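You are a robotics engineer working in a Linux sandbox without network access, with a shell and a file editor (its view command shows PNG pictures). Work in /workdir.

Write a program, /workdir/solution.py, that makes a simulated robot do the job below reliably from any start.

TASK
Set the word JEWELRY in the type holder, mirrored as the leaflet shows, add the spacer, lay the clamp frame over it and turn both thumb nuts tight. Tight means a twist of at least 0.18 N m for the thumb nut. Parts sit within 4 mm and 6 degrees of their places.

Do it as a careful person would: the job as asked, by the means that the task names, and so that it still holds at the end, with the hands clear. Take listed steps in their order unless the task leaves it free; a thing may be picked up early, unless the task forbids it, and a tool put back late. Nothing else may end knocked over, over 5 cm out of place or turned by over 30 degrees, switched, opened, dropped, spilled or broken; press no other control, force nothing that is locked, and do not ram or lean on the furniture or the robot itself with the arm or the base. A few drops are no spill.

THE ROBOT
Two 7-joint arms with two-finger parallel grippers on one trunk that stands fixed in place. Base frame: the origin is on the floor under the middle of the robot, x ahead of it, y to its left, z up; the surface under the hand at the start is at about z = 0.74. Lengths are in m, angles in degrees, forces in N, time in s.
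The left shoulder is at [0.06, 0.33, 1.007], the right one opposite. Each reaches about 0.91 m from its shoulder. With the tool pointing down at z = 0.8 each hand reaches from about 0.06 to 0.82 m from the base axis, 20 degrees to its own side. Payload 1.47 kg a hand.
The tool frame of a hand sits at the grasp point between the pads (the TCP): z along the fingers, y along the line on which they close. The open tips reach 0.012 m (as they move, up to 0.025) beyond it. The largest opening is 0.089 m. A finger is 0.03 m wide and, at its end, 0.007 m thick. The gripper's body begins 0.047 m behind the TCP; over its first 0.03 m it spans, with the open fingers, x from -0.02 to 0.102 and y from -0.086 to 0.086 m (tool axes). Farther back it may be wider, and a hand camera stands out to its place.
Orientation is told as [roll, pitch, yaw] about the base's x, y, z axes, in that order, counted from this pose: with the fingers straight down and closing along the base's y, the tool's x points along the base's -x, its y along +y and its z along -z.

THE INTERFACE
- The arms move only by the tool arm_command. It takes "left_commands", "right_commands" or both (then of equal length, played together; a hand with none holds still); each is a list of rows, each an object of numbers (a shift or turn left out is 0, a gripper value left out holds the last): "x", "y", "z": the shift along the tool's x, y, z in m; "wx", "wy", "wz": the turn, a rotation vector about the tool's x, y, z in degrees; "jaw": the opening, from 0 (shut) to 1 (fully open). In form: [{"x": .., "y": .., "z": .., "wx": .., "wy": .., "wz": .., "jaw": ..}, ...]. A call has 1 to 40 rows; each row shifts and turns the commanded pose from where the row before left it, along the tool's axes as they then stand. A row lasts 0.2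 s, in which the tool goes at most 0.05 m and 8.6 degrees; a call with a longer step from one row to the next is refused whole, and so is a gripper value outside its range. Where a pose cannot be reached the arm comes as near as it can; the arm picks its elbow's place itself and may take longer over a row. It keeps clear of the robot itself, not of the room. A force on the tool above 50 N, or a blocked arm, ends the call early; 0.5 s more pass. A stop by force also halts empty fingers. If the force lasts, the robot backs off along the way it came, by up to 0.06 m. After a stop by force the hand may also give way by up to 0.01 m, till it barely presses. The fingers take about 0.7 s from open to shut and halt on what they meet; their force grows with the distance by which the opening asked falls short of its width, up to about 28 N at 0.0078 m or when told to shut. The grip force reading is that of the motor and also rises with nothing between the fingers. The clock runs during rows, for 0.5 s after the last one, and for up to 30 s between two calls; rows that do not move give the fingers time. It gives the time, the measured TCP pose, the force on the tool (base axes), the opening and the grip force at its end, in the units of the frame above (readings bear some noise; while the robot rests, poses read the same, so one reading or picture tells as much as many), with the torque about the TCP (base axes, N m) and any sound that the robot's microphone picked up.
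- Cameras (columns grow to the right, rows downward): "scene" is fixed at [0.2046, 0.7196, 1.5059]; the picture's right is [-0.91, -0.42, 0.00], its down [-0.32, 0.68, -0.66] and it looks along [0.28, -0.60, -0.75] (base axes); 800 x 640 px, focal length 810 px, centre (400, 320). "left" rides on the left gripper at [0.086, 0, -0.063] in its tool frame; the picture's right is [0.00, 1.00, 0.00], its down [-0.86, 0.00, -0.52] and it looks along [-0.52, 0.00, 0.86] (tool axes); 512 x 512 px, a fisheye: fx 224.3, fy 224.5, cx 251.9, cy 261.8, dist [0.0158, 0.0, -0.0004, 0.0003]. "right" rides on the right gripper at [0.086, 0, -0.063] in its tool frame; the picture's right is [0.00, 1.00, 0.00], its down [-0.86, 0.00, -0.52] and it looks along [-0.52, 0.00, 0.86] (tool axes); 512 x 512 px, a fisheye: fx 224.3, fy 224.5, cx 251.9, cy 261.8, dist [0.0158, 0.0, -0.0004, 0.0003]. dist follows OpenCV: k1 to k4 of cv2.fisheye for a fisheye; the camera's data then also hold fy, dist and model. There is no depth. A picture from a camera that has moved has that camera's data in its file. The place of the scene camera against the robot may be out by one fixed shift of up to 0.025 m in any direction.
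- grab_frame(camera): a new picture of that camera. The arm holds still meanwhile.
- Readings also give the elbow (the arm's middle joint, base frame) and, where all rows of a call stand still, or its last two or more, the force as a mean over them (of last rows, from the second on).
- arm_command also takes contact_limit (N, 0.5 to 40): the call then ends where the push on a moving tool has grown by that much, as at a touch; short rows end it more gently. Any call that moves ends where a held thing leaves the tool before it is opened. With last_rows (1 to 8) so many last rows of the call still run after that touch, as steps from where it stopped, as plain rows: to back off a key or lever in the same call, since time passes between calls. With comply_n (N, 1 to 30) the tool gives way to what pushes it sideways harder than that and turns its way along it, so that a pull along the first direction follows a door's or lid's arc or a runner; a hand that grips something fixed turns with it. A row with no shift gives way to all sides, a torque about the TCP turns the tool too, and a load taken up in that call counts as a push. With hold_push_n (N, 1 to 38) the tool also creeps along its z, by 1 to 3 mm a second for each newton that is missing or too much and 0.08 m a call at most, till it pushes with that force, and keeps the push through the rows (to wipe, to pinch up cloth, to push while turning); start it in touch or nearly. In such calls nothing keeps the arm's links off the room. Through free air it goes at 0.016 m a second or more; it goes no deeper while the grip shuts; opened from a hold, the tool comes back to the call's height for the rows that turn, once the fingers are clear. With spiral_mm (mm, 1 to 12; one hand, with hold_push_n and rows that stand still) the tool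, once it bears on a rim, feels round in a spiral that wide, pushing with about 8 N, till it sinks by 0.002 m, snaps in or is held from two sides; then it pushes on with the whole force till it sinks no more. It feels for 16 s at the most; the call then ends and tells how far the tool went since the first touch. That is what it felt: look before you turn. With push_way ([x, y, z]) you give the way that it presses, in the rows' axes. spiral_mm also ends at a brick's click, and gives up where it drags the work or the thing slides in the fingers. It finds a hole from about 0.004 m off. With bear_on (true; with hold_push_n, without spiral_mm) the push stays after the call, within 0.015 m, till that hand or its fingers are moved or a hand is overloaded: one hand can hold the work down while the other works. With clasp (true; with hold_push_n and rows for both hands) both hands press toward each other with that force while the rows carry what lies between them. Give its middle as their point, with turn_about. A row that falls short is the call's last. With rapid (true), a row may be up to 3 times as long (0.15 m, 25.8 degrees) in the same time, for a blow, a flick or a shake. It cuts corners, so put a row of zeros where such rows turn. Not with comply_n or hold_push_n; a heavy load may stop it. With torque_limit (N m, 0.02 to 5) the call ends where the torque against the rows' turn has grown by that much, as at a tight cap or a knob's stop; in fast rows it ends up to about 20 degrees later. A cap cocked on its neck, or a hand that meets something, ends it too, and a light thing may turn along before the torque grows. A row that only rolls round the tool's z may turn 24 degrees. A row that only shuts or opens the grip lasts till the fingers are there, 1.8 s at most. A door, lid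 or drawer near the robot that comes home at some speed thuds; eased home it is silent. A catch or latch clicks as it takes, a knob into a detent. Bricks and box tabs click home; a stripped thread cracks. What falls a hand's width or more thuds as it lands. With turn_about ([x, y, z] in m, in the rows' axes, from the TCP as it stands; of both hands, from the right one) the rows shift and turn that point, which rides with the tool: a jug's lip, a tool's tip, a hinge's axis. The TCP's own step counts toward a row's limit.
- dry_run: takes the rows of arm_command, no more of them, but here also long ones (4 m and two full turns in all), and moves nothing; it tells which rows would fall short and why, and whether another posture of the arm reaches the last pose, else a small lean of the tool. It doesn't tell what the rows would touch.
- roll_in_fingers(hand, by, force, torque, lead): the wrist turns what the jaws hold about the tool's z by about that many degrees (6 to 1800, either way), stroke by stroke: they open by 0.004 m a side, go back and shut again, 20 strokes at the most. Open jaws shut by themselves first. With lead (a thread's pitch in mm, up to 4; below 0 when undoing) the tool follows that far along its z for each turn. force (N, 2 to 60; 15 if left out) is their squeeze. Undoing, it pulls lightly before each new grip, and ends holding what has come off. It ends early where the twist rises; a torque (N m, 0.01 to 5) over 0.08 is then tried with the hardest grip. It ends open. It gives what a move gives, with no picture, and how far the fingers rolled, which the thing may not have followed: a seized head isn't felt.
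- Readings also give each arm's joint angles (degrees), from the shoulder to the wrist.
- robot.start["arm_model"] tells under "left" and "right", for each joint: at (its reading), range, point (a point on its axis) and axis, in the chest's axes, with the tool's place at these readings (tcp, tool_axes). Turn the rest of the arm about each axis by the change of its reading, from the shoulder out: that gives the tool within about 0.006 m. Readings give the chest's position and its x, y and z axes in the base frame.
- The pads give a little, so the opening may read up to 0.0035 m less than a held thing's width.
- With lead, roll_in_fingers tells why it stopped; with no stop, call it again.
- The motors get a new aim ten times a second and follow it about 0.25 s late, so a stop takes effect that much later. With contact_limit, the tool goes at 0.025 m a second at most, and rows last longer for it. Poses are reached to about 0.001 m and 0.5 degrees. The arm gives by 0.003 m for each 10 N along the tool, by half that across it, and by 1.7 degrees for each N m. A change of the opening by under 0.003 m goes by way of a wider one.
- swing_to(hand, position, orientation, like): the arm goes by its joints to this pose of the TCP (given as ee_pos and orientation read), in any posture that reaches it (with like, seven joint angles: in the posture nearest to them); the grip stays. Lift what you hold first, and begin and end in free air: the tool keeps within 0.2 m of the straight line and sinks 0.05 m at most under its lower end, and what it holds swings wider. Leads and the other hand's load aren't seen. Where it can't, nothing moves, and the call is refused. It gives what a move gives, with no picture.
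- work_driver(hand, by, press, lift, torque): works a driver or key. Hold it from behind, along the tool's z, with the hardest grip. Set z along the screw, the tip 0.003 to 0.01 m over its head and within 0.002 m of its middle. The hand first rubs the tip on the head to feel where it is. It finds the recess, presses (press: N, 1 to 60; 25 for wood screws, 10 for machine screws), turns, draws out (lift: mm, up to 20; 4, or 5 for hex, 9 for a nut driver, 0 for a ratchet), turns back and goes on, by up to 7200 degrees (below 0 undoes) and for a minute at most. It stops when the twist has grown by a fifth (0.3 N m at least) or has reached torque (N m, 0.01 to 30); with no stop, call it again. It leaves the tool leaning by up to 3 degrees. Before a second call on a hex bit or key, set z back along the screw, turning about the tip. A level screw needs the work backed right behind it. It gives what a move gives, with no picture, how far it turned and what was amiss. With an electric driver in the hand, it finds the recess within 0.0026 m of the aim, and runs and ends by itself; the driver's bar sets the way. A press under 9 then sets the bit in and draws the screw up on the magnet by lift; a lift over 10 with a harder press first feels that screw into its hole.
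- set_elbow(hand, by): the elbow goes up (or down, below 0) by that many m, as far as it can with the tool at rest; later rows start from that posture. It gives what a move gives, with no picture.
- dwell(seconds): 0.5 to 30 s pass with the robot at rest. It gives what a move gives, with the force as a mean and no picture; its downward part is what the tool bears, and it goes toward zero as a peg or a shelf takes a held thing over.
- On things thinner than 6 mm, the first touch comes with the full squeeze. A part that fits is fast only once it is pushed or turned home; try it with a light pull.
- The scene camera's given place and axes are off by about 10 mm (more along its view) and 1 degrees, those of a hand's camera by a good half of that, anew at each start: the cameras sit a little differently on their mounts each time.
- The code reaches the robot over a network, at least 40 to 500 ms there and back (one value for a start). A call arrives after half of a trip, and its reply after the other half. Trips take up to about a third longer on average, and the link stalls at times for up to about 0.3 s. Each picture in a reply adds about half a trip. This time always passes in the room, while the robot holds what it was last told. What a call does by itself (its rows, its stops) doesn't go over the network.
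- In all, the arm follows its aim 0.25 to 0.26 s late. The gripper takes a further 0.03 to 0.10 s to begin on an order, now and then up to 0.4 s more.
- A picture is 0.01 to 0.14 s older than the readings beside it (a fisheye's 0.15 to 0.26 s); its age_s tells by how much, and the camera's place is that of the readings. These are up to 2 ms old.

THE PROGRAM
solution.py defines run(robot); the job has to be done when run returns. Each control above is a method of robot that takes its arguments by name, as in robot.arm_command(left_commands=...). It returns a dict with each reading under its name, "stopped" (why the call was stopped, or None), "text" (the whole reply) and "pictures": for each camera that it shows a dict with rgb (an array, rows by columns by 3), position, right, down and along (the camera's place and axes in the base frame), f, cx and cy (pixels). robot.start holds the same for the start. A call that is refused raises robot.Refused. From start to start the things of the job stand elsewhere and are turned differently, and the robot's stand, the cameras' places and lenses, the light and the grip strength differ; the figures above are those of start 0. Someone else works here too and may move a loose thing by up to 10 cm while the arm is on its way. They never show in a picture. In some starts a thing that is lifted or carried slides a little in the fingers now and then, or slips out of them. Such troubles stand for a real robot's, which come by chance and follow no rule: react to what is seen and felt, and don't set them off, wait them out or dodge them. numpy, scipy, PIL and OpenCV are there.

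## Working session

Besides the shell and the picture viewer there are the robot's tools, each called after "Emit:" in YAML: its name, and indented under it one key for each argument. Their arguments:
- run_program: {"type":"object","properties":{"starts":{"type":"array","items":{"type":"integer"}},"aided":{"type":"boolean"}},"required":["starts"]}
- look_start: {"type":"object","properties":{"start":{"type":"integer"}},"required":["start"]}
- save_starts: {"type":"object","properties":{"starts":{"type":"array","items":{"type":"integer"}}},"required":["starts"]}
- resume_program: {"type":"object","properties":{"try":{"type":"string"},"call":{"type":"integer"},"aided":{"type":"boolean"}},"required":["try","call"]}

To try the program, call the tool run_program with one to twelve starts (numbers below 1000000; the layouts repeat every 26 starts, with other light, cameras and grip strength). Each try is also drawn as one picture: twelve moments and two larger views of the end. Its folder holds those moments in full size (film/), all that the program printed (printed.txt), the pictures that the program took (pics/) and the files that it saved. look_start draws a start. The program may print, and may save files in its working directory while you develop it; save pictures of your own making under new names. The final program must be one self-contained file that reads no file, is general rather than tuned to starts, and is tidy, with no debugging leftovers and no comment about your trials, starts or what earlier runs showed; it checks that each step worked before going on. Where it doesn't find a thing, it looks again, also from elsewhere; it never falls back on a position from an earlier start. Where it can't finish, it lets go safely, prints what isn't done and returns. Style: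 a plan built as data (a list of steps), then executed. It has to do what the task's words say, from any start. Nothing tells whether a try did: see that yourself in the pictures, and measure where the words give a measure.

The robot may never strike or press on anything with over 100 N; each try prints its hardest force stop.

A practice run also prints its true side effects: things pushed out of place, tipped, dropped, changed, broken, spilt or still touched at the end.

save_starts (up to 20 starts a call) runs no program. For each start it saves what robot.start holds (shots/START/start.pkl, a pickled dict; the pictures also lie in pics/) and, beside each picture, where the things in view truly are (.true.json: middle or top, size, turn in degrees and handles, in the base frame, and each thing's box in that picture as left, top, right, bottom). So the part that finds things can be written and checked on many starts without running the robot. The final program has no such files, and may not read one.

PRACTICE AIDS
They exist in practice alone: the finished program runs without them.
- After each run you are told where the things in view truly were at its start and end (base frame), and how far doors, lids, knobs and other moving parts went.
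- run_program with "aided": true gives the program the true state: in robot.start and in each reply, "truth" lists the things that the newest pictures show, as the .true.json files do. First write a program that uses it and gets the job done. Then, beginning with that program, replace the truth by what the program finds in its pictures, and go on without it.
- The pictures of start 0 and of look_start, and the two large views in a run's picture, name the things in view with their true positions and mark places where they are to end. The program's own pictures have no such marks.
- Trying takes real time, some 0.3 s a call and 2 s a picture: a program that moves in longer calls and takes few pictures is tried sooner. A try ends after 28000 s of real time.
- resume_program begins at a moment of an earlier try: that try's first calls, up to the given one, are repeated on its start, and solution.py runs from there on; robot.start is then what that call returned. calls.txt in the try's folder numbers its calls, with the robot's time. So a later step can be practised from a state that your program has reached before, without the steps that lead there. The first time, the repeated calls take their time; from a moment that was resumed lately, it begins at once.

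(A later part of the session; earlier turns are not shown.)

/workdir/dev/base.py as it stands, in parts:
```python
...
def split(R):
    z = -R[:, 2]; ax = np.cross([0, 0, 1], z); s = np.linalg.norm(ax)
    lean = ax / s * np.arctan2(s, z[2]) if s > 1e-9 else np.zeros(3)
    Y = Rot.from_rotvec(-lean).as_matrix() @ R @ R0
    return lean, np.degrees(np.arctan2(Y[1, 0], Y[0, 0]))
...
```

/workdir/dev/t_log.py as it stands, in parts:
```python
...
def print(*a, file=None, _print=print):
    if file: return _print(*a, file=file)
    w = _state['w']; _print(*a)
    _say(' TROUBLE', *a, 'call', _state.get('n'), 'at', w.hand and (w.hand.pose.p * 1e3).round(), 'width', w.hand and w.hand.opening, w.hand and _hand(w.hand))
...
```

```bash
cd /workdir/dev; cat src/50_work.py
```

```text
# ---------------------------------------------------------------- the work

SURVEY = [(0.40, 0.36), (0.56, 0.36), (0.72, 0.34), (0.72, 0.11), (0.56, 0.11), (0.40, 0.11)]
SURVEY_SHIFTS = np.array([[0, 0, 0], [0.04, -0.09, -0.02]])
ROUND_THE_HOLDER = [(0.02, 0.02, 10), (0, 0.04, 90), (-0.07, 0.03, 180), (-0.02, -0.02, 270)]
CLOSE_LOOK = [(-0.02, -0.045, TRAVEL_Z), (-0.02, 0.045, TRAVEL_Z)]
WIDE_LOOK = [(-0.04, -0.07, 0.88), (0.07, -0.07, 0.88), (0.07, 0.07, 0.88), (-0.04, 0.07, 0.88)]
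CAMERA_NEAR_SIDE = -160
ROW_GAP = 3 * MM
PROBES = [radius * MM * turn(Z, 360 * k / count)[:, 0] for radius, count in ((0, 2), (1.1, 6), (2, 10)) for k in range(count)]
NUT_TORQUE, NUT_TIGHT, THREAD_PITCH = 0.26, 0.21, 1.0


class Worker:
    """Carries out the plan's steps. One hand works at a time; `load` is the part in it, at `hold` in the tool frame."""

    def __init__(self, robot):
        self.hands = [Hand(robot, name) for name in ('left', 'right')]
        self.hand = self.bench = self.load = self.hold = self.grip = None
        self.holder_checked = True

    # ------------------------------------------------------------ getting about

    def use(self, hand):
        """Makes a hand the working one, with its elbow up, after the other has gone home."""
        if self.hand and (self.hand is not hand or hand.elbow_swing > 35):
            self.travel(self.hand.home, FULL_OPENING)
            if self.hand.elbow_swing > 15:
                self.hand.swing_home()
        self.hand = hand

    def each_hand(self):
        for hand in sorted(self.hands, key=lambda hand: hand is not self.hand):
            self.use(hand)
            yield hand

    def hand_costs(self):
        return {hand: 0.5 * (hand is not self.hand) for hand in self.hands}

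    def room(self, without=None):
        return Solids([TABLE] + (self.bench.solids(without) if self.bench else []))

    def is_clear(self, poses):
        points = [HAND_BODY, OPEN_FINGERS] + ([self.hold(self.load.shape.points)] if self.load else [])
        points, room = np.vstack(points), self.room()
        return all(room.near(pose.p, 0.24).clearance(pose(points)) > 6 * MM for pose in poses)

    def travel(self, goal, opening=None):
        """Goes up, across and down to a goal, higher or nearer to the robot where something is in the way."""
        hand, step = self.hand, 0.025 if self.load else 0.045
        for rise, back in ((0, 0), (0.02, 0), (0.04, 0), (0.04, 0.06), (0.1, 0.12)):
            up, over = (pose.raised(max(TRAVEL_Z + rise - pose.p[2], 0)) for pose in (hand.aim, goal))
            corners = [up, up.moved(-back * X), over.moved(-back * X), over] if back else [up, over]
            across = [pose for a, b in zip(corners, corners[1:]) for pose in hand.path(a, b, step)]
            ascent, descent = hand.path(hand.aim, up, step), hand.path(over, goal, step / 2)
            if self.is_clear(across) and hand.can_play(ascent + across + descent):
                return hand.follow(ascent + across + descent, opening=opening, open_at=len(ascent))
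        raise Trouble(f'the {hand.name} hand finds no way')

    def view_from(self, pose):
        """A picture from a pose, or from as near to it as the arm's length and the leaflet allow."""
        pose = self.hand.within_reach(pose)
        for _ in range(10):
            if self.is_clear([pose]) and self.hand.strain(pose) < np.inf:
                break
            pose = pose.moved(0.015 * unit((self.hand.home.p - pose.p) * [1, 0.3, 0.3]))
        self.travel(pose, FULL_OPENING)
        return self.hand.look()

    # ------------------------------------------------------------ finding things

    def survey(self, shift):
        return [self.view_from(hand.wound(shift + [x, y * hand.side, 0.90], CAMERA_NEAR_SIDE))
                for hand in self.each_hand() for x, y in SURVEY]

    def get_bearings(self):
        """Looks over the bench, and calibrates both cameras on the holder."""
        for hand in self.hands:
            hand.swing_home()
        for shift in SURVEY_SHIFTS:
            views = self.survey(shift)
            for rough in find_plate(views, HOLDER, TABLE_Z + DECK)[:2]:
                close = [self.view_from(Pose(rough.p + [x, y * hand.side, 0.092], tool_axes(yaw * hand.side)))
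                         for hand in self.each_hand() for x, y, yaw in ROUND_THE_HOLDER]
                near = [view for view in views if np.linalg.norm((view.camera.p - rough.p)[:2]) < 0.25]
                holder, share = calibrate(close + near, rough)
                if share > 0.5:
                    self.bench = Bench(views + close, holder)
                    return
                for hand in self.hands:
                    hand.mount = NOMINAL_MOUNT
        raise DeadEnd('the holder is not to be found')

    def look_at(self, place, stations):
        """Views of a place from stations given as (outward, sideways, height), by the hand that is best placed."""
        self.use(min(self.hands, key=lambda hand: np.linalg.norm(place - hand.shoulder) - 0.05 * (hand is self.hand)))
        outward = unit((place - self.hand.shoulder) * [1, 1, 0])
        spots = [place * [1, 1, 0] + out * outward + aside * np.cross(Z, outward) + z * Z for out, aside, z in stations]
        return [self.view_from(self.hand.wound(spot, CAMERA_NEAR_SIDE)) for spot in spots]

    def look_round(self, place):
        self.bench.refresh(self.look_at(place, WIDE_LOOK), place, 0.14)

    def look_all_over(self, shift):
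        self.bench.refresh(self.survey(shift), self.bench.holder.p, BENCH_RADIUS)

    def inspect(self, thing):
        """Tells anew, from near by, what lies at a part's place and round it. Looks wider if it is gone."""
        bench, place = self.bench, thing.middle
        try:
            views = self.look_at(place, CLOSE_LOOK)
        finally:
            bench.loose.remove(thing)
        if thing.shape is FRAME:
            seen = bench.add(recognise_frame(views, [thing.pose]), LIKELY)
        else:
            seen = bench.recognise(views, place, brass=thing.shape is not SPACER, expected=thing)
        bench.refresh(views, place, 0.05, trusted=seen)
        if seen.merit < LIKELY:
            self.look_round(place)
        return seen if seen in bench.loose else NOTHING

    def find(self, shape):
        """A loose part of the shape, or a toppled letter that may be it, as it has just been seen from near by."""
        def may_be(thing):
            letters = all(other and other.face is not None for other in (shape, thing.shape))
            return thing.shape is shape or (
                letters and toppling(thing.pose.R) and abs(thing.shape.width - shape.width) < 1.6 * MM)

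        def promise(thing):
            return (thing.merit + may_be(thing) + (thing.shape is shape) - toppling(thing.pose.R) / 4
                    + self.bench.on_holder(thing.middle) / 2)

        for shift in (None, *SURVEY_SHIFTS):
            if shift is not None:
                self.look_all_over(shift)
            inspected = []
            while len(inspected) < 8:
                left = [thing for thing in self.bench.loose
                        if thing not in inspected and (may_be(thing) or thing.merit < SURE)]
                if not left:
                    break
                inspected.append(self.inspect(max(left, key=promise)))
                if may_be(inspected[-1]):
                    return inspected[-1]
        raise DeadEnd(f'no {shape.name} is to be found')

    def check_holder(self, towards):
        """Looks along the holder, from over a point of it. Seated parts that are not in their places become loose."""
        bench, hand = self.bench, self.hand
        stations = [Pose(bench.holder([0.6 * towards, 0, TRAVEL_Z - TABLE_Z]) - 0.055 * R[:, 0], R)
                    for R in (tool_axes(bench.holder.yaw + spin) for spin in (0, 180))]
        view = self.view_from(min(stations, key=lambda pose: hand.strain(hand.within_reach(pose))
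                                  + abs(hand.winding(pose) - hand.winding(hand.aim)) / 100))
        if not bench.track_holder([view], [bench.holder]):
            views = self.look_at(bench.holder.p, WIDE_LOOK)
            guesses = [pose.spun(spin) for pose in find_plate(views, HOLDER, TABLE_Z + DECK) for spin in (-1.5, 0, 1.5)]
            if not bench.track_holder(views, [bench.holder] + guesses):
                raise Trouble('the holder is not to be seen')
            view = self.look_at(bench.holder.p, CLOSE_LOOK[:1])[0]
        self.holder_checked = True
        amiss = [step for step, thing in bench.seated.items() if bench.shows_seated(view, thing) is False]
        if amiss and all(step.shape is not NUT for step in bench.seated):
            self.sort_out(amiss, view)

    def sort_out(self, amiss, view):
        """Takes a second look at seated parts that seem amiss, as something may merely lie on top of them.

        Else the frame has to come off again, or, without it, the row from the first such part on.
        """
        bench = self.bench
        views = [view] + self.look_at(bench.seated[amiss[0]].middle, CLOSE_LOOK)
        amiss = [step for step in amiss if not any(bench.shows_seated(other, bench.seated[step]) for other in views)]
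        for step, brass in product(amiss, (True, False)):
            if brass or bench.lacks(SPACER):
                bench.recognise(views, bench.seated[step].middle, brass, LIKELY)
        if amiss and not any(bench.on_holder(thing.middle) for thing in bench.loose):
            steps = list(bench.seated)
            first = -1 if steps[-1].shape is FRAME else steps.index(amiss[0])
            bench.loose += [bench.seated.pop(step) for step in steps[first:]]

    # ------------------------------------------------------------ taking up and putting down

    @property
    def load_pose(self):
        return self.hand.pose @ self.hold

    def tool_for(self, pose):
        return pose @ self.hold.inv()

    def pick(self, thing, move):
        self.use(move.hand)
        hand, grip = move.hand, move.grip
        self.travel(grip.clear_of(thing.pose @ grip.pose), grip.opening)
        pose, share = fit(self.bench.screen([hand.look()], thing.middle, thing), thing.shape, thing.pose, RESTING)
        if share < FAINT * thing.shape.contrast or np.linalg.norm(pose(thing.shape.middle) - thing.middle) > 4 * MM:
            raise Trouble(f'the {thing.shape.name} is no longer where it was')
        thing.pose = pose
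        tool = thing.pose @ grip.pose
        hand.settle(grip.clear_of(tool))
        if hand.feel(tool.p - hand.aim.p, 4, step=3 * MM) or not hand.shut_on(grip.width):
            hand.open(grip.opening)
            hand.go(grip.clear_of(tool))
            raise Trouble(f'the fingers did not get hold of the {thing.shape.name}')
        self.bench.loose.remove(thing)
        self.load, self.grip = thing, grip
        self.hold = grip.pose.inv().moved((tool.p - hand.pose.p) @ tool.R * [1, 0, 1])
        if hand.feel(0.02 * Z, 10, step=4 * MM):
            self.release()
            raise Trouble(f'the {thing.shape.name} is stuck')

    def check_hold(self):
        """Looks how far the part has slid down between the pads."""
        views, pose = [self.hand.look()], self.load_pose
        seen = best(judge(views, self.load.shape, pose.raised(-slide), IN_FINGERS) for slide in np.arange(0, 14, 1.5) * MM)
        self.hold = self.hand.pose.inv() @ seen.pose

    def carry_over(self, goal):
        tool = self.tool_for(goal)
        self.travel(tool.raised(max(TRAVEL_Z - tool.p[2], 0.035)))

    def lower(self, goal):
        """Lets the part down till it bears; returns how far it then is above the goal."""
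        if not self.hand.feel(Z * ((goal @ self.grip.pose).p[2] - 5 * MM - self.hand.pose.p[2]), 3):
            raise Trouble(f'nothing bears the {self.load.shape.name} where it is to go')
        return self.load_pose.p[2] - goal.p[2]

    def release(self):
        """Lets go and draws back. The part counts as loose till it has been seated."""
        thing, hand = self.load, self.hand
        thing.pose, self.load = self.load_pose, None
        self.bench.loose.append(thing)
        hand.open(max(self.grip.opening, hand.opening + 4 * MM))
        hand.go(self.grip.clear_of(hand.aim))
        return thing

    def spots_for(self, thing):
        if thing.shape is FRAME:
            return self.bench.frame_rests
        return self.bench.free_spots(thing, [hand.shoulder for hand in self.hands])

    def put_down(self, goal):
        self.carry_over(goal)
        self.hand.go(self.tool_for(goal.raised(0.02)))
        self.hand.feel(-0.04 * Z, 3, step=1.5 * MM)
        self.release()

    def restage(self, things):
        """Moves the first of some parts that the fingers can get at to a free spot."""
        for thing in things:
            move = staging_move(self.hand_costs(), thing, self.spots_for(thing), self.room(thing))
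            if move:
                self.pick(thing, move)
                return self.put_down(move.goal)
        raise Trouble(f'no hand can take the {things[0].shape.name}')

    def with_neighbours(self, thing):
        """A part, and then the job's other small loose parts that may be in the fingers' way, the nearest first."""
        needed = {step.shape for step in PLAN} - {FRAME}
        reach = {other: Solids([thing.solid]).clearance(other.middle) for other in self.bench.loose
                 if other is not thing and other.shape in needed}
        return [thing] + [other for other in sorted(reach, key=reach.get) if reach[other] < 0.045]

    def recover(self):
        """Empties the hand after a mishap: a part still held is put down, and one that fell is looked for."""
        hand, thing = self.hand, self.load
        if thing and hand.held_width:
            grip, room = copy(self.grip), self.room()
            grip.pose = self.hold.inv()
            ways = put_downs(hand, thing.shape, grip, self.spots_for(thing))
            goal = next((pose for _, pose in ways if grip.fits(self.tool_for(pose), room)), None)
            if goal is None:
                raise DeadEnd(f'there is no place for the {thing.shape.name}')
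            self.put_down(goal)
        elif thing:
            self.load, self.holder_checked = None, False
            hand.open(self.grip.opening)
            behind, count = (thing.middle - hand.pose.p) * [1, 1, 0], len(self.bench.loose)
            self.look_round(hand.pose.p + unit(behind) * min(np.linalg.norm(behind), 0.05))
            if len(self.bench.loose) <= count:
                self.look_all_over(SURVEY_SHIFTS[0])
        if not self.holder_checked:
            self.check_holder(0)

    def withdraw(self):
        """Sets down straight below whatever is still held, and takes the hand clear."""
        if self.load and self.hand.held_width:
            self.hand.feel(-0.15 * Z, 3, step=2 * MM)
            self.release()
        self.load = None
        self.use(None)

    # ------------------------------------------------------------ seating the parts

    def hover(self, goal, height):
        self.hand.settle(self.tool_for(goal.raised(height)), 0.5 * MM)

    def sink(self, goal, slack):
        """Lets the part down into its place, with a light push if it is held up; tells whether it went in."""
        if self.lower(goal) > slack:
            self.hand.press(6)
        return self.load_pose.p[2] - goal.p[2] <= slack

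    def push_home(self):
        """Slides the held block along the row till it bears on its neighbour or on the pocket's end."""
        self.hand.feel(self.bench.holder.R[:, 0] * (ROW_GAP + 3.5 * MM), 3.5, step=0.6 * MM)

    def set_letter(self, goal):
        beside = goal.moved(-ROW_GAP * self.bench.holder.R[:, 0])
        self.hover(beside, 0.011)
        if not self.sink(beside, 3.5 * MM):
            return False
        self.hand.go(self.hand.aim.raised(0.5 * MM))
        self.push_home()
        return True

    def set_spacer(self, goal):
        self.hover(goal.moved(-ROW_GAP * self.bench.holder.R[:, 0]), 0.011)
        self.push_home()
        return self.sink(goal, 3.5 * MM)

    def lay_frame(self, goal):
        self.hover(goal, 0.021)
        return self.sink(goal, 5 * MM)

    def screw_on(self, goal):
        """Sets the nut on its stud and, if it holds against a light pull, rolls it down tight."""
        hand = self.hand
        self.hover(goal, 0.011)
        self.lower(goal)
        if not hand.feel(3 * MM * Z, 2.5, step=0.6 * MM):
            return False
        twists = []
        while max(twists, default=0) < NUT_TORQUE and sum(twist >= NUT_TIGHT for twist in twists) < 3:
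            if len(twists) == 8:
                raise DeadEnd('the thumb nut does not come tight')
            twists.append(hand.roll(NUT_TORQUE, THREAD_PITCH))
            if self.load_pose.p[2] < goal.p[2] - 1 * MM:
                hand.go(hand.aim.raised(goal.p[2] - self.load_pose.p[2]))
        return True

    def seat(self, step, goal):
        """Takes the held part to its place. Where it does not go in at once, it is tried a little to each side."""
        self.carry_over(goal)
        self.check_hold()
        self.holder_checked = False
        if not any(step.action(self, goal.moved(offset)) for offset in PROBES[:step.probes]):
            raise Trouble(f'the {step.shape.name} does not go in')
        self.bench.loose.remove(self.release())
        self.bench.seated[step] = Thing(step.shape, self.bench.holder @ Pose(step.place), 1.0)
        self.check_holder(step.place[0])

    def perform(self, step):
        """Does a step, or else one thing that has to come before it."""
        if self.bench is None:
            self.get_bearings()
        bench = self.bench
        strays = [thing for thing in bench.loose if bench.on_holder(thing.middle) and thing.shape is not step.shape]
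        if strays:
            seen = self.inspect(max(strays, key=lambda thing: 3 * thing.middle[2] - thing.middle @ bench.holder.R[:, 0]))
            self.holder_checked = False
            if seen.shape not in (None, step.shape) and bench.on_holder(seen.middle):
                self.restage(self.with_neighbours(seen))
            return
        thing, goal = self.find(step.shape), bench.holder @ Pose(step.place)
        move = thing.shape is step.shape and direct_move(self.hand_costs(), thing, goal.raised(step.drop), self.room(thing))
        if not move:
            return self.restage(self.with_neighbours(thing))
        self.pick(thing, move)
        self.seat(step, move.goal.raised(-step.drop))
```

```bash
cd /workdir/dev; cat t_log.py t_drop.py rl.py ed.py lg.sh build.sh mk_exp.py
```

```text
# ---- development logging
import pickle, time, traceback, sys
_out = None; _views = []; _state = {}
np.set_printoptions(precision=1, suppress=True, linewidth=200)
def _say(*a):
    print('%6.1f' % _state.get('t', 0), *a, file=_out)
def _P(p): return (p.p, p.R)
def _d(t): return '%s m%.2f at %s y%.0f t%.0f' % (t.shape.name, t.merit, (t.middle * 1e3).round(1), t.pose.yaw, t.pose.tilt) if t and t.shape else 'none'
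def _wrap(cls, name, before=None, after=None):
    f = getattr(cls, name)
    def g(*a, **k):
        if before: before(*a, **k)
        _state.setdefault('stack', []).append(name)
        try: r = f(*a, **k)
        finally: _state['stack'].pop()
        if after: after(r, *a, **k)
        return r
    setattr(cls, name, g)
class _Robot:
    def __init__(s, r): s.r, s.start, s.Refused, s.n = r, r.start, r.Refused, 0
    def __getattr__(s, name):
        def f(**k):
            r = getattr(s.r, name)(**k)
            if name == 'dry_run':
                if 'fall short' in r: _say('   DRY', r[:300].replace('\n', ' '))
                return r
            s.n += 1; _state['t'] = r.get('time', _state.get('t', 0)); _state['n'] = s.n
            if name == 'grab_frame': _state['pic'] = {a: b for a, b in r['pictures'][k['camera']].items() if a != 'rgb'}; _state['truth'] = r.get('truth')
            if name == 'roll_in_fingers' or 'spiral_mm' in k: _say('   ', name, r['stopped'], [l for l in r['text'].split('\n') if not l.startswith(('left', 'right', 'chest', 'time'))])
            return r
        return f
def _look(v, h):
    w = _state['w']
    _views.append(dict(hand=h.name, pic=_state['pic'], truth=_state['truth'], tag=list(_state['stack']), step=_state.get('step'), t=_state['t'], last={k: v for k, v in h.reply.items() if k not in ('pictures', 'truth', 'text')},
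        mount=_P(h.mount), holder=w.bench and _P(w.bench.holder), load=w.load and (w.load.shape.name, _P(w.hold)),
        loose=w.bench and [(t.shape.name, _P(t.pose), t.merit) for t in w.bench.loose], seated=w.bench and [(t.shape.name, _P(t.pose)) for t in w.bench.seated.values()]))
def _truth(t):
    T = [r for r in _state.get('truth') or [] if r['name'].replace(' type', '').lower() == t.shape.name.lower()]
    if not T: return ''
    r = min(T, key=lambda r: np.linalg.norm(t.middle - r['centre']))
    c = t.pose(t.shape.middle)
    return '| true off %s dy%.0f t%d' % (((r['centre'] - c) * 1e3).round(1), wrap(r['yaw'] - t.pose.yaw), r['tilt'])
def _hand(h): return 'F%s J%s' % (h.read('contact_force'), h.read('joint angles').round().astype(int))
def _perform(w, s): _state['step'] = s.text; _say('STEP', s.text, 'call', _state.get('n'))
def _held(w): return Thing(w.load.shape, w.load_pose, 0)
def _in_holder(w): 
    p = w.bench.holder.inv() @ w.load_pose
    return '%s r%s' % ((p.p * 1e3).round(1), np.degrees(rotvec(turn(Z, -180 * round(p.yaw / 180)) @ p.R)))
_wrap(Hand, 'look', after=_look)
_wrap(Worker, '__init__', after=lambda r, w, *a: _state.update(w=w))
_wrap(Worker, 'perform', _perform)
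_wrap(Worker, 'survey', lambda w, o: _say(' survey', o))
_wrap(Worker, 'get_bearings', after=lambda r, w: _say(' holder', (w.bench.holder.p * 1e3).round(1), round(w.bench.holder.yaw, 2), '; '.join('%s %.2f t%d' % (t.shape.name, t.merit, t.pose.tilt) for t in w.bench.loose)))
_wrap(Worker, 'look_at', lambda w, p, s: s is WIDE_LOOK and _say(' WIDE LOOK'))
_wrap(Worker, 'inspect', after=lambda r, w, t: _say(' inspect', t.shape.name, '->', _d(r), _truth(r) if r.shape else '', 'view', len(_views) - 1))
_wrap(Worker, 'restage', lambda w, t: _say(' RESTAGE', _d(t[0]), len(t)))
_wrap(Worker, 'pick', lambda w, t, m: _say(' pick', m.hand.name, 'w%.1f gap%.1f' % (m.grip.width * 1e3, m.grip.gap * 1e3), 'grip', (m.grip.pose.p * 1e3).round(1), 'wind %d -> %d' % (m.hand.winding(t.pose @ m.grip.pose), m.hand.winding(m.goal @ m.grip.pose)), 'pitch %d -> %d' % tuple(np.degrees(np.arcsin((p @ m.grip.pose).R[2, 0])) for p in (t.pose, m.goal))),
      lambda r, w, t, m: _say('  picked', _d(t), 'width %.1f' % (m.hand.opening * 1e3), 'hold err', ((w.hold.p - m.grip.pose.inv().p) * 1e3).round(1), _hand(m.hand)))
_wrap(Worker, 'check_hold', lambda w: _state.update(hold=w.hold), lambda r, w: _say('  hold', ('kept %s' if abs(_state['hold'].to(w.hold)[2]) < 0.0015 else 'CHANGED %s') % (_state['hold'].to(w.hold)[:3] * 1e3), _truth(_held(w)), 'view', len(_views) - 1))
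_wrap(Hand, 'settle', after=lambda r, h, g, *a: _say('  settled', g.to(h.pose) * ([1e3] * 3 + [57.3] * 3)))
_wrap(Hand, 'feel', after=lambda r, h, *a, **k: _state['w'].load and 'pick' not in _state['stack'] and _say('  felt', r, _in_holder(_state['w']), _hand(h)))
_wrap(Hand, 'press', after=lambda r, h, *a, **k: _say('  pressed', _in_holder(_state['w']), _hand(h)))
_wrap(Hand, 'roll', after=lambda r, h, *a, **k: _say('  rolled', r, _in_holder(_state['w']), 'w%.1f' % (h.opening * 1e3), _hand(h)))
_wrap(Hand, 'swing_home', lambda h: _say(' swing', h.name, _hand(h)))
_wrap(Worker, 'put_down'); _wrap(Worker, 'carry_over')
def _checked(r, w, *a):
    T = [t for t in _state.get('truth') or [] if t['name'] == 'type holder']
    last = list(w.bench.seated.values())[-1:]
    _say(' checked', len(w.bench.seated), 'holder', (w.bench.holder.p[:2] * 1e3).round(1), round(w.bench.holder.yaw, 1), [(t['centre'][:2], t['yaw']) for t in T], _truth(last[0]) if last else '', 'view', len(_views) - 1)
_wrap(Worker, 'check_holder', after=_checked)
_wrap(Worker, 'sort_out', lambda w, a, v: _say(' AMISS', [s.shape.name for s in a]), lambda r, w, a, v: _say(' sorted: seated', len(w.bench.seated), 'strays', [_d(t) for t in w.bench.loose if w.bench.on_holder(t.middle)]))
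_wrap(Bench, 'add', after=lambda r, b, t, l: r.shape and _state['w'].bench and 'inspect' != _state['stack'][-1] and 'refresh' in _state['stack'] and _say('   noted', _d(r), _truth(r)))
_wrap(Bench, 'refresh', lambda b, *a, **k: _state.update(before=list(b.loose)), lambda r, b, *a, **k: [_say('   dropped from list', _d(t), _truth(t)) for t in _state['before'] if t not in b.loose])
def print(*a, file=None, _print=print):
    if file: return _print(*a, file=file)
    w = _state['w']; _print(*a)
    _say(' TROUBLE', *a, 'call', _state.get('n'), 'at', w.hand and (w.hand.pose.p * 1e3).round(), 'width', w.hand and w.hand.opening, w.hand and _hand(w.hand))
_run = run
def run(robot):
    global _out
    _out = open('log.txt', 'w', buffering=1); t0 = time.process_time()
    try: _run(_Robot(robot))
    except Exception: _say(traceback.format_exc()); print('CRASH', traceback.format_exc()[-300:])
    finally:
        _say('END cpu %.0f views %d' % (time.process_time() - t0, len(_views))); pickle.dump(_views, open('views.pkl', 'wb'))

SPARE_ATTEMPTS = 70
_seat = Worker.seat; _done = set()
def _dropping(w, step, goal):
    if 'rng' not in _state: _state['rng'] = np.random.default_rng(int(abs(w.bench.holder.p[0]) * 1e8) % 9973)
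    rng = _state['rng']
    if step not in _done and rng.random() < DROP_CHANCE(step):
        _done.add(step)
        off = w.bench.holder.R @ [rng.normal(0, 0.02), rng.normal(0, 0.012), 0]
        w.carry_over(goal.moved(off, Z * rng.normal(0, 0.15)))
        _say(' FORCED DROP', step.shape.name, _in_holder(w))
        h = w.hand; width = h.held_width; h.open(width + 0.008); h.held_width = width; h.play([h.aim], opening=0)
    _seat(w, step, goal)
Worker.seat = _dropping
DROP_CHANCE = lambda step: 0.6
import pickle, types, glob, sys, time
from main import *
from cam import sheet, crop
np.set_printoptions(precision=2, suppress=True, linewidth=200)
SHAPES = {s.name: s for s in [*LETTERS.values(), SPACER, NUT, FRAME]}
class Run:
    def __init__(s, name):
        s.dir = f'/workdir/runs/{name}'; s.log = pickle.load(open(s.dir + '/views.pkl', 'rb'))
        s.pics = [p for p in sorted(glob.glob(s.dir + '/pics/*.png'), key=lambda p: int(p.split('/')[-1].split('_')[0])) if not p.split('/')[-1].startswith('000')]
        assert len(s.pics) == len(s.log), (len(s.pics), len(s.log))
    def view(s, k):
        l = s.log[k]; h = Hand(types.SimpleNamespace(start=l['last']), l['hand'])
        h.mount = Pose(*[m for m in s.log if m['hand'] == l['hand']][-1]['mount'])
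        v = View(dict(l['pic'], rgb=cv2.imread(s.pics[k])[..., ::-1]), h); v.l = l; v.k = k; v.truth = l['truth']
        v.holder = l['holder'] and Pose(*l['holder'])
        v.seated = [Thing(SHAPES[n], Pose(*p), 1) for n, p in l['seated'] or []]
        v.loose = [Thing(SHAPES[n], Pose(*p), m) for n, p, m in l['loose'] or []]
        v.load = l['load'] and Thing(SHAPES[l['load'][0]], h.pose @ Pose(*l['load'][1]), 1)
        return v
    def tagged(s, tag): return [s.view(k) for k, l in enumerate(s.log) if tag in l['tag']]
def show(v, edges, at, r, z):
    uv = v.project(np.array(at, float)); im = crop(v.image.astype(np.uint8), uv, r, z)
    if edges is not None and len(edges):
        for q in (v.project(edges[:, :3]) - uv + r) * z: cv2.circle(im, (int(round(q[0])), int(round(q[1]))), 0 if z < 2 else 1, (255, 0, 0), -1)
    cv2.putText(im, str(v.k), (3, 14), 0, 0.5, (255, 255, 0))
    return im
def sub(path, old, new, count=1):
    s=open(path).read(); assert s.count(old)>=1, (path, old); open(path,'w').write(s.replace(old,new,count))
def between(path, a, b, new):
    s=open(path).read(); i=s.index(a); j=s.index(b,i) if b else len(s); open(path,'w').write(s[:i]+new+s[j:])
G,P,GR,V,T,H,M,W,PL=['/workdir/dev/src/'+n+'.py' for n in '10_geometry 20_parts 25_gripper 30_vision 35_things 40_hand 45_moves 50_work 60_plan'.split()]
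LOG='/workdir/dev/t_log.py'
#!/bin/bash
# brief log of a batch
for d in /workdir/runs/$1_*; do echo "== $d: $(grep END $d/log.txt) | restages $(grep -c RESTAGE $d/log.txt) | tries $(awk '/ hold /{if(n)printf "%d",n; n=0; h=1} /settled/{if(h)n++} /checked|TROUBLE/{h=0} END{print n}' $d/log.txt)"; grep -E "FORCED|CHANGED|AMISS|TROUBLE|sorted|survey|Error|pressed|noted|dropped from|none" $d/log.txt | grep -v "survey \[0. 0. 0.\]$" | sed 's/ F\[.*//' | cut -c1-${2:-170} | head -${3:-14}; done
#!/bin/bash
cd /workdir/dev; cat src/*.py > main.py; cat main.py $1 > ../solution.py
import sys, pickle, numpy as np
run, k, body = sys.argv[1], int(sys.argv[2]), open(sys.argv[3]).read()
L = pickle.load(open(f'/workdir/runs/{run}/views.pkl', 'rb')); l = L[k]
P = lambda p: f'Pose({p[0].tolist()}, {p[1].tolist()})'
open('t_exp.py', 'w').write(f'''
np.set_printoptions(precision=1, suppress=True, linewidth=200)
def run(robot):
    out = open('log.txt', 'w', buffering=1)
    say = lambda *a: print(*a, file=out)
    h = Hand(robot, {l['hand']!r}); h.mount = {P(l['mount'])}; H = {P(l['holder'])}; hold = {P(l['load'][1])}
    def where():
        p = H.inv() @ h.pose @ hold
        return '%s r%s F%s T%s w%.1f' % (p.p * 1e3, np.degrees(rotvec(turn(Z, -p.yaw) @ p.R))[:2], h.read('contact_force') @ H.R, h.read('wrist_torque').round(2).tolist(), h.opening * 1e3)
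''' + ''.join('    ' + x + '\n' for x in body.split('\n')))
```

```bash
cd /workdir/dev; ./build.sh; cp -r src /tmp/src_014; cp -r src /workdir/dev/src_014_backup; wc -l ../solution.py; grep -c FORCED ../solution.py
```

```text
1519 ../solution.py
0
```

Emit:
run_program:
  starts: [12,13,14,15]

```text
start 12: the program ran to its end; ended at 1198 s after 453 calls; force stops 0; side effects: none; picture: runs/015_start12/film.png
truly, at the start (base frame, m): letter j type middle [0.551, 0.341, 0.752], turned 177.0 degrees; letter e type middle [0.4, 0.055, 0.752], turned 119.0 degrees; letter w type middle [0.657, 0.031, 0.753], turned -113.0 degrees; letter e type middle [0.759, 0.098, 0.752], turned 24.0 degrees; letter l type middle [0.779, 0.293, 0.752], turned 51.0 degrees; letter r type middle [0.568, 0.197, 0.76], turned 22.0 degrees; letter y type middle [0.707, 0.189, 0.752], turned 80.0 degrees; spacer middle [0.625, -0.36, 0.75], turned -114.0 degrees; clamp frame middle [0.508, -0.244, 0.756], turned 7.0 degrees; thumb nut middle [0.454, -0.025, 0.747], turned 94.0 degrees; thumb nut middle [0.764, 0.043, 0.747], turned 83.0 degrees; frame rest middle [0.508, -0.244, 0.746], turned -83.0 degrees; letter f type middle [0.489, 0.184, 0.76], turned -91.0 degrees; type holder middle [0.584, 0.0, 0.759], turned -90.0 degrees; type board middle [0.551, 0.23, 0.744], turned -93.0 degrees; letter p type middle [0.611, 0.227, 0.76], turned -92.0 degrees
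truly, at the end (base frame, m): letter j type middle [0.584, -0.058, 0.766], turned -90.0 degrees; letter e type middle [0.583, -0.045, 0.766], turned -90.0 degrees; letter w type middle [0.583, -0.026, 0.766], turned -90.0 degrees; letter e type middle [0.584, -0.007, 0.766], turned -90.0 degrees; letter l type middle [0.584, 0.008, 0.766], turned -90.0 degrees; letter r type middle [0.584, 0.023, 0.766], turned -90.0 degrees; letter y type middle [0.584, 0.04, 0.766], turned -90.0 degrees; spacer middle [0.583, 0.056, 0.764], turned -90.0 degrees; clamp frame middle [0.584, -0.001, 0.766], turned 90.0 degrees; thumb nut middle [0.583, 0.099, 0.777], turned 98.0 degrees; thumb nut middle [0.584, -0.099, 0.777], turned -97.0 degrees; ring box middle [0.564, -0.43, 0.757], turned -104.0 degrees; ring pad middle [0.554, -0.515, 0.749], turned -95.0 degrees; ring box middle [0.559, -0.6, 0.757], turned -84.0 degrees; frame rest middle [0.508, -0.244, 0.746], turned -83.0 degrees; earring box middle [0.681, -0.425, 0.765], turned 97.0 degrees

start 13: the program ran to its end; ended at 1086 s after 495 calls; force stops 0; side effects: none; picture: runs/015_start13/film.png
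truly, at the start (base frame, m): letter j type middle [0.71, -0.061, 0.752], turned -88.0 degrees; letter e type middle [0.677, 0.014, 0.752], turned 160.0 degrees; letter w type middle [0.758, 0.032, 0.753], turned -144.0 degrees; letter e type middle [0.436, 0.02, 0.753], turned -5.0 degrees; letter l type middle [0.678, 0.108, 0.752], turned -81.0 degrees; letter r type middle [0.355, 0.201, 0.752], turned 154.0 degrees; letter y type middle [0.586, 0.413, 0.752], turned 116.0 degrees; spacer middle [0.75, -0.307, 0.75], turned -176.0 degrees; clamp frame middle [0.652, -0.178, 0.756], turned 1.0 degrees; thumb nut middle [0.503, -0.055, 0.747], turned -23.0 degrees; thumb nut middle [0.747, 0.127, 0.747], turned 110.0 degrees; letter f type middle [0.554, 0.23, 0.76], turned -88.0 degrees; type board middle [0.614, 0.28, 0.744], turned -90.0 degrees; letter p type middle [0.674, 0.28, 0.76], turned -89.0 degrees; frame rest middle [0.652, -0.178, 0.746], turned -89.0 degrees; type holder middle [0.584, 0.05, 0.759], turned -90.0 degrees
truly, at the end (base frame, m): letter j type middle [0.584, -0.008, 0.766], turned -90.0 degrees; letter e type middle [0.584, 0.043, 0.766], turned -90.0 degrees; letter w type middle [0.584, 0.024, 0.766], turned -90.0 degrees; letter e type middle [0.584, 0.005, 0.766], turned -90.0 degrees; letter l type middle [0.584, 0.058, 0.766], turned -90.0 degrees; letter r type middle [0.584, 0.073, 0.766], turned -90.0 degrees; letter y type middle [0.584, 0.09, 0.766], turned -90.0 degrees; spacer middle [0.584, 0.106, 0.764], turned -90.0 degrees; clamp frame middle [0.584, 0.05, 0.766], turned 90.0 degrees; thumb nut middle [0.583, 0.149, 0.777], turned 21.0 degrees; ring pad middle [0.554, -0.465, 0.749], turned -95.0 degrees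; ring box middle [0.564, -0.38, 0.757], turned -104.0 degrees; ring box middle [0.559, -0.55, 0.757], turned -84.0 degrees; earring pad middle [0.669, -0.46, 0.748], turned -86.0 degrees; letter f type middle [0.554, 0.23, 0.76], turned -88.0 degrees; earring box middle [0.681, -0.375, 0.765], turned 97.0 degrees
Trying again: the part has slipped out of the fingers.
Trying again: the part has slipped out of the fingers.

start 14: the program ran to its end; ended at 999 s after 408 calls; force stops 0; side effects: none; picture: runs/015_start14/film.png
truly, at the start (base frame, m): letter j type middle [0.739, 0.32, 0.752], turned 155.0 degrees; letter e type middle [0.48, 0.029, 0.752], turned 124.0 degrees; letter w type middle [0.758, 0.226, 0.753], turned -114.0 degrees; letter e type middle [0.765, 0.121, 0.752], turned -7.0 degrees; letter l type middle [0.694, -0.017, 0.752], turned 11.0 degrees; letter r type middle [0.36, 0.21, 0.752], turned -15.0 degrees; letter y type middle [0.62, 0.195, 0.76], turned -98.0 degrees; spacer middle [0.437, -0.121, 0.75], turned 144.0 degrees; clamp frame middle [0.705, -0.264, 0.756], turned 6.0 degrees; thumb nut middle [0.624, -0.156, 0.747], turned -162.0 degrees; thumb nut middle [0.707, 0.033, 0.747], turned -175.0 degrees; type holder middle [0.584, 0.0, 0.759], turned -90.0 degrees; letter f type middle [0.552, 0.18, 0.76], turned -90.0 degrees; frame rest middle [0.705, -0.264, 0.746], turned -84.0 degrees; ring box middle [0.564, -0.43, 0.757], turned -104.0 degrees; type board middle [0.614, 0.228, 0.744], turned -92.0 degrees
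truly, at the end (base frame, m): letter j type middle [0.584, -0.058, 0.766], turned -90.0 degrees; letter e type middle [0.584, -0.045, 0.766], turned -90.0 degrees; letter w type middle [0.584, -0.026, 0.766], turned -90.0 degrees; letter e type middle [0.584, -0.007, 0.766], turned -90.0 degrees; letter l type middle [0.584, 0.007, 0.766], turned -90.0 degrees; letter r type middle [0.584, 0.022, 0.766], turned -90.0 degrees; letter y type middle [0.584, 0.04, 0.766], turned -90.0 degrees; spacer middle [0.584, 0.055, 0.764], turned -90.0 degrees; clamp frame middle [0.584, 0.0, 0.766], turned 90.0 degrees; thumb nut middle [0.584, 0.099, 0.777], turned -122.0 degrees; thumb nut middle [0.584, -0.099, 0.777], turned 34.0 degrees; ring box middle [0.564, -0.43, 0.757], turned -104.0 degrees; ring pad middle [0.554, -0.515, 0.749], turned -95.0 degrees; ring box middle [0.559, -0.6, 0.757], turned -84.0 degrees; earring box middle [0.681, -0.425, 0.765], turned 97.0 degrees; earring pad middle [0.669, -0.51, 0.748], turned -86.0 degrees

start 15: the program ran to its end; ended at 1186 s after 519 calls; force stops 0; side effects: none; picture: runs/015_start15/film.png
truly, at the start (base frame, m): letter j type middle [0.731, 0.093, 0.752], turned 4.0 degrees; letter e type middle [0.418, 0.074, 0.752], turned 169.0 degrees; letter w type middle [0.662, 0.057, 0.753], turned -49.0 degrees; letter e type middle [0.659, 0.007, 0.753], turned -90.0 degrees; letter l type middle [0.444, -0.053, 0.752], turned 116.0 degrees; letter r type middle [0.438, 0.21, 0.752], turned 177.0 degrees; letter y type middle [0.347, 0.056, 0.752], turned 95.0 degrees; spacer middle [0.524, -0.16, 0.75], turned -139.0 degrees; clamp frame middle [0.629, -0.247, 0.756], turned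 -10.0 degrees; thumb nut middle [0.51, -0.343, 0.747], turned -22.0 degrees; thumb nut middle [0.727, 0.202, 0.747], turned 132.0 degrees; frame rest middle [0.629, -0.247, 0.746], turned -100.0 degrees; ring box middle [0.514, -0.43, 0.757], turned -104.0 degrees; type holder middle [0.534, 0.0, 0.759], turned -90.0 degrees; letter f type middle [0.504, 0.18, 0.76], turned -88.0 degrees; earring box middle [0.631, -0.425, 0.765], turned 97.0 degrees
truly, at the end (base frame, m): letter j type middle [0.534, -0.058, 0.766], turned -90.0 degrees; letter e type middle [0.534, -0.045, 0.766], turned -90.0 degrees; letter w type middle [0.534, -0.026, 0.766], turned -90.0 degrees; letter e type middle [0.534, -0.007, 0.766], turned -90.0 degrees; letter l type middle [0.534, 0.008, 0.766], turned -90.0 degrees; letter r type middle [0.535, 0.023, 0.766], turned -90.0 degrees; letter y type middle [0.534, 0.04, 0.766], turned -90.0 degrees; spacer middle [0.535, 0.056, 0.764], turned -90.0 degrees; clamp frame middle [0.534, 0.0, 0.766], turned 89.0 degrees; thumb nut middle [0.534, -0.099, 0.777], turned -49.0 degrees; ring box middle [0.514, -0.43, 0.757], turned -104.0 degrees; ring pad middle [0.504, -0.515, 0.749], turned -95.0 degrees; ring box middle [0.509, -0.6, 0.757], turned -84.0 degrees; earring box middle [0.631, -0.425, 0.765], turned 97.0 degrees; earring pad middle [0.619, -0.51, 0.748], turned -86.0 degrees; earring box middle [0.624, -0.595, 0.754], turned -95.0 degrees
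Trying again: the part has slipped out of the fingers.
Trying again: the part has slipped out of the fingers.
```

```bash
ls /workdir/runs/015_start13 /workdir/runs/015_start13/film
```

```text
/workdir/runs/015_start13:
calls.txt
film
film.png
pics
printed.txt
solution.py

/workdir/runs/015_start13/film:
00_0s.png
01_40s.png
02_69s.png
03_126s.png
04_177s.png
05_223s.png
06_316s.png
07_394s.png
08_552s.png
09_781s.png
10_895s.png
11_1086s.png
```

View /workdir/runs/015_start13/film.png

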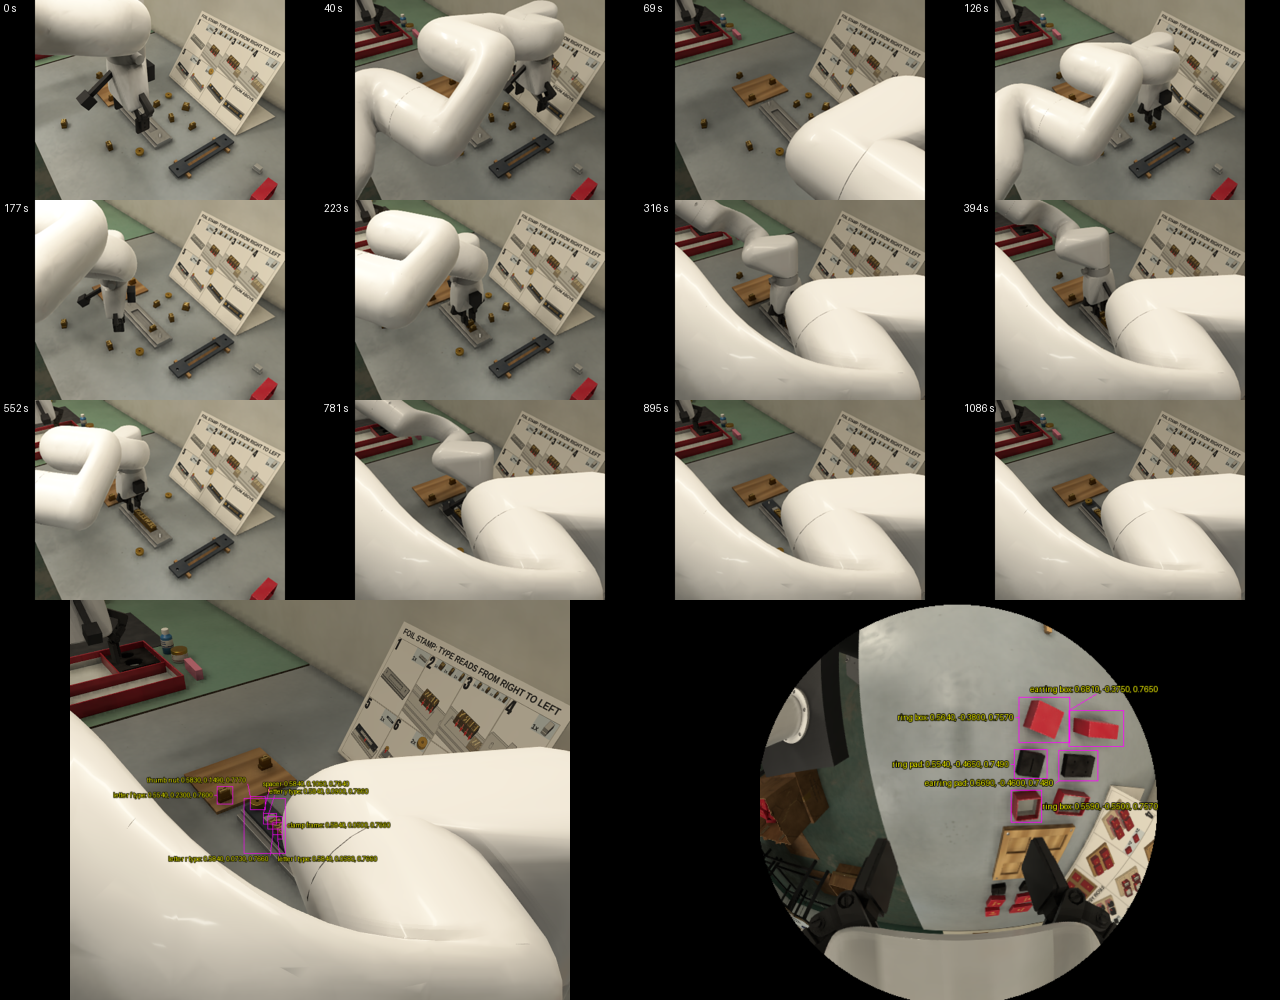

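```bash
cd /workdir/dev; cat > /tmp/last.py <<'EOF'
import sys, glob, cv2, numpy as np
ims=[]
for d in sorted(glob.glob(f'/workdir/runs/{sys.argv[1]}_start*')):
    ps=sorted(glob.glob(d+'/pics/*.png'), key=lambda p:int(p.split('/')[-1].split('_')[0]))
    im=cv2.imread(ps[-1])[40:330,60:450]
    im=cv2.resize(im,None,fx=1.5,fy=1.5,interpolation=cv2.INTER_CUBIC)
    cv2.putText(im,d.split('_')[-1],(5,20),0,0.7,(0,255,255),2); ims.append(im)
while len(ims)%2: ims.append(ims[0]*0)
cv2.imwrite('/tmp/a.png',np.vstack([np.hstack(ims[i:i+2]) for i in range(0,len(ims),2)]))
EOF
python3 /tmp/last.py 015; cp /tmp/last.py last.py
python3 -c "
import cv2
im=cv2.imread('/workdir/runs/015_start13/film/02_69s.png'); print(im.shape)
im=cv2.imread('/workdir/runs/015_start13/film/03_126s.png')
im=cv2.imread('/workdir/runs/015_start13/film/00_0s.png')
cv2.imwrite('/tmp/b.png',cv2.resize(im[20:460,400:800],None,fx=2.6,fy=2.6,interpolation=cv2.INTER_CUBIC))"
```

```text
(400, 640, 3)
```

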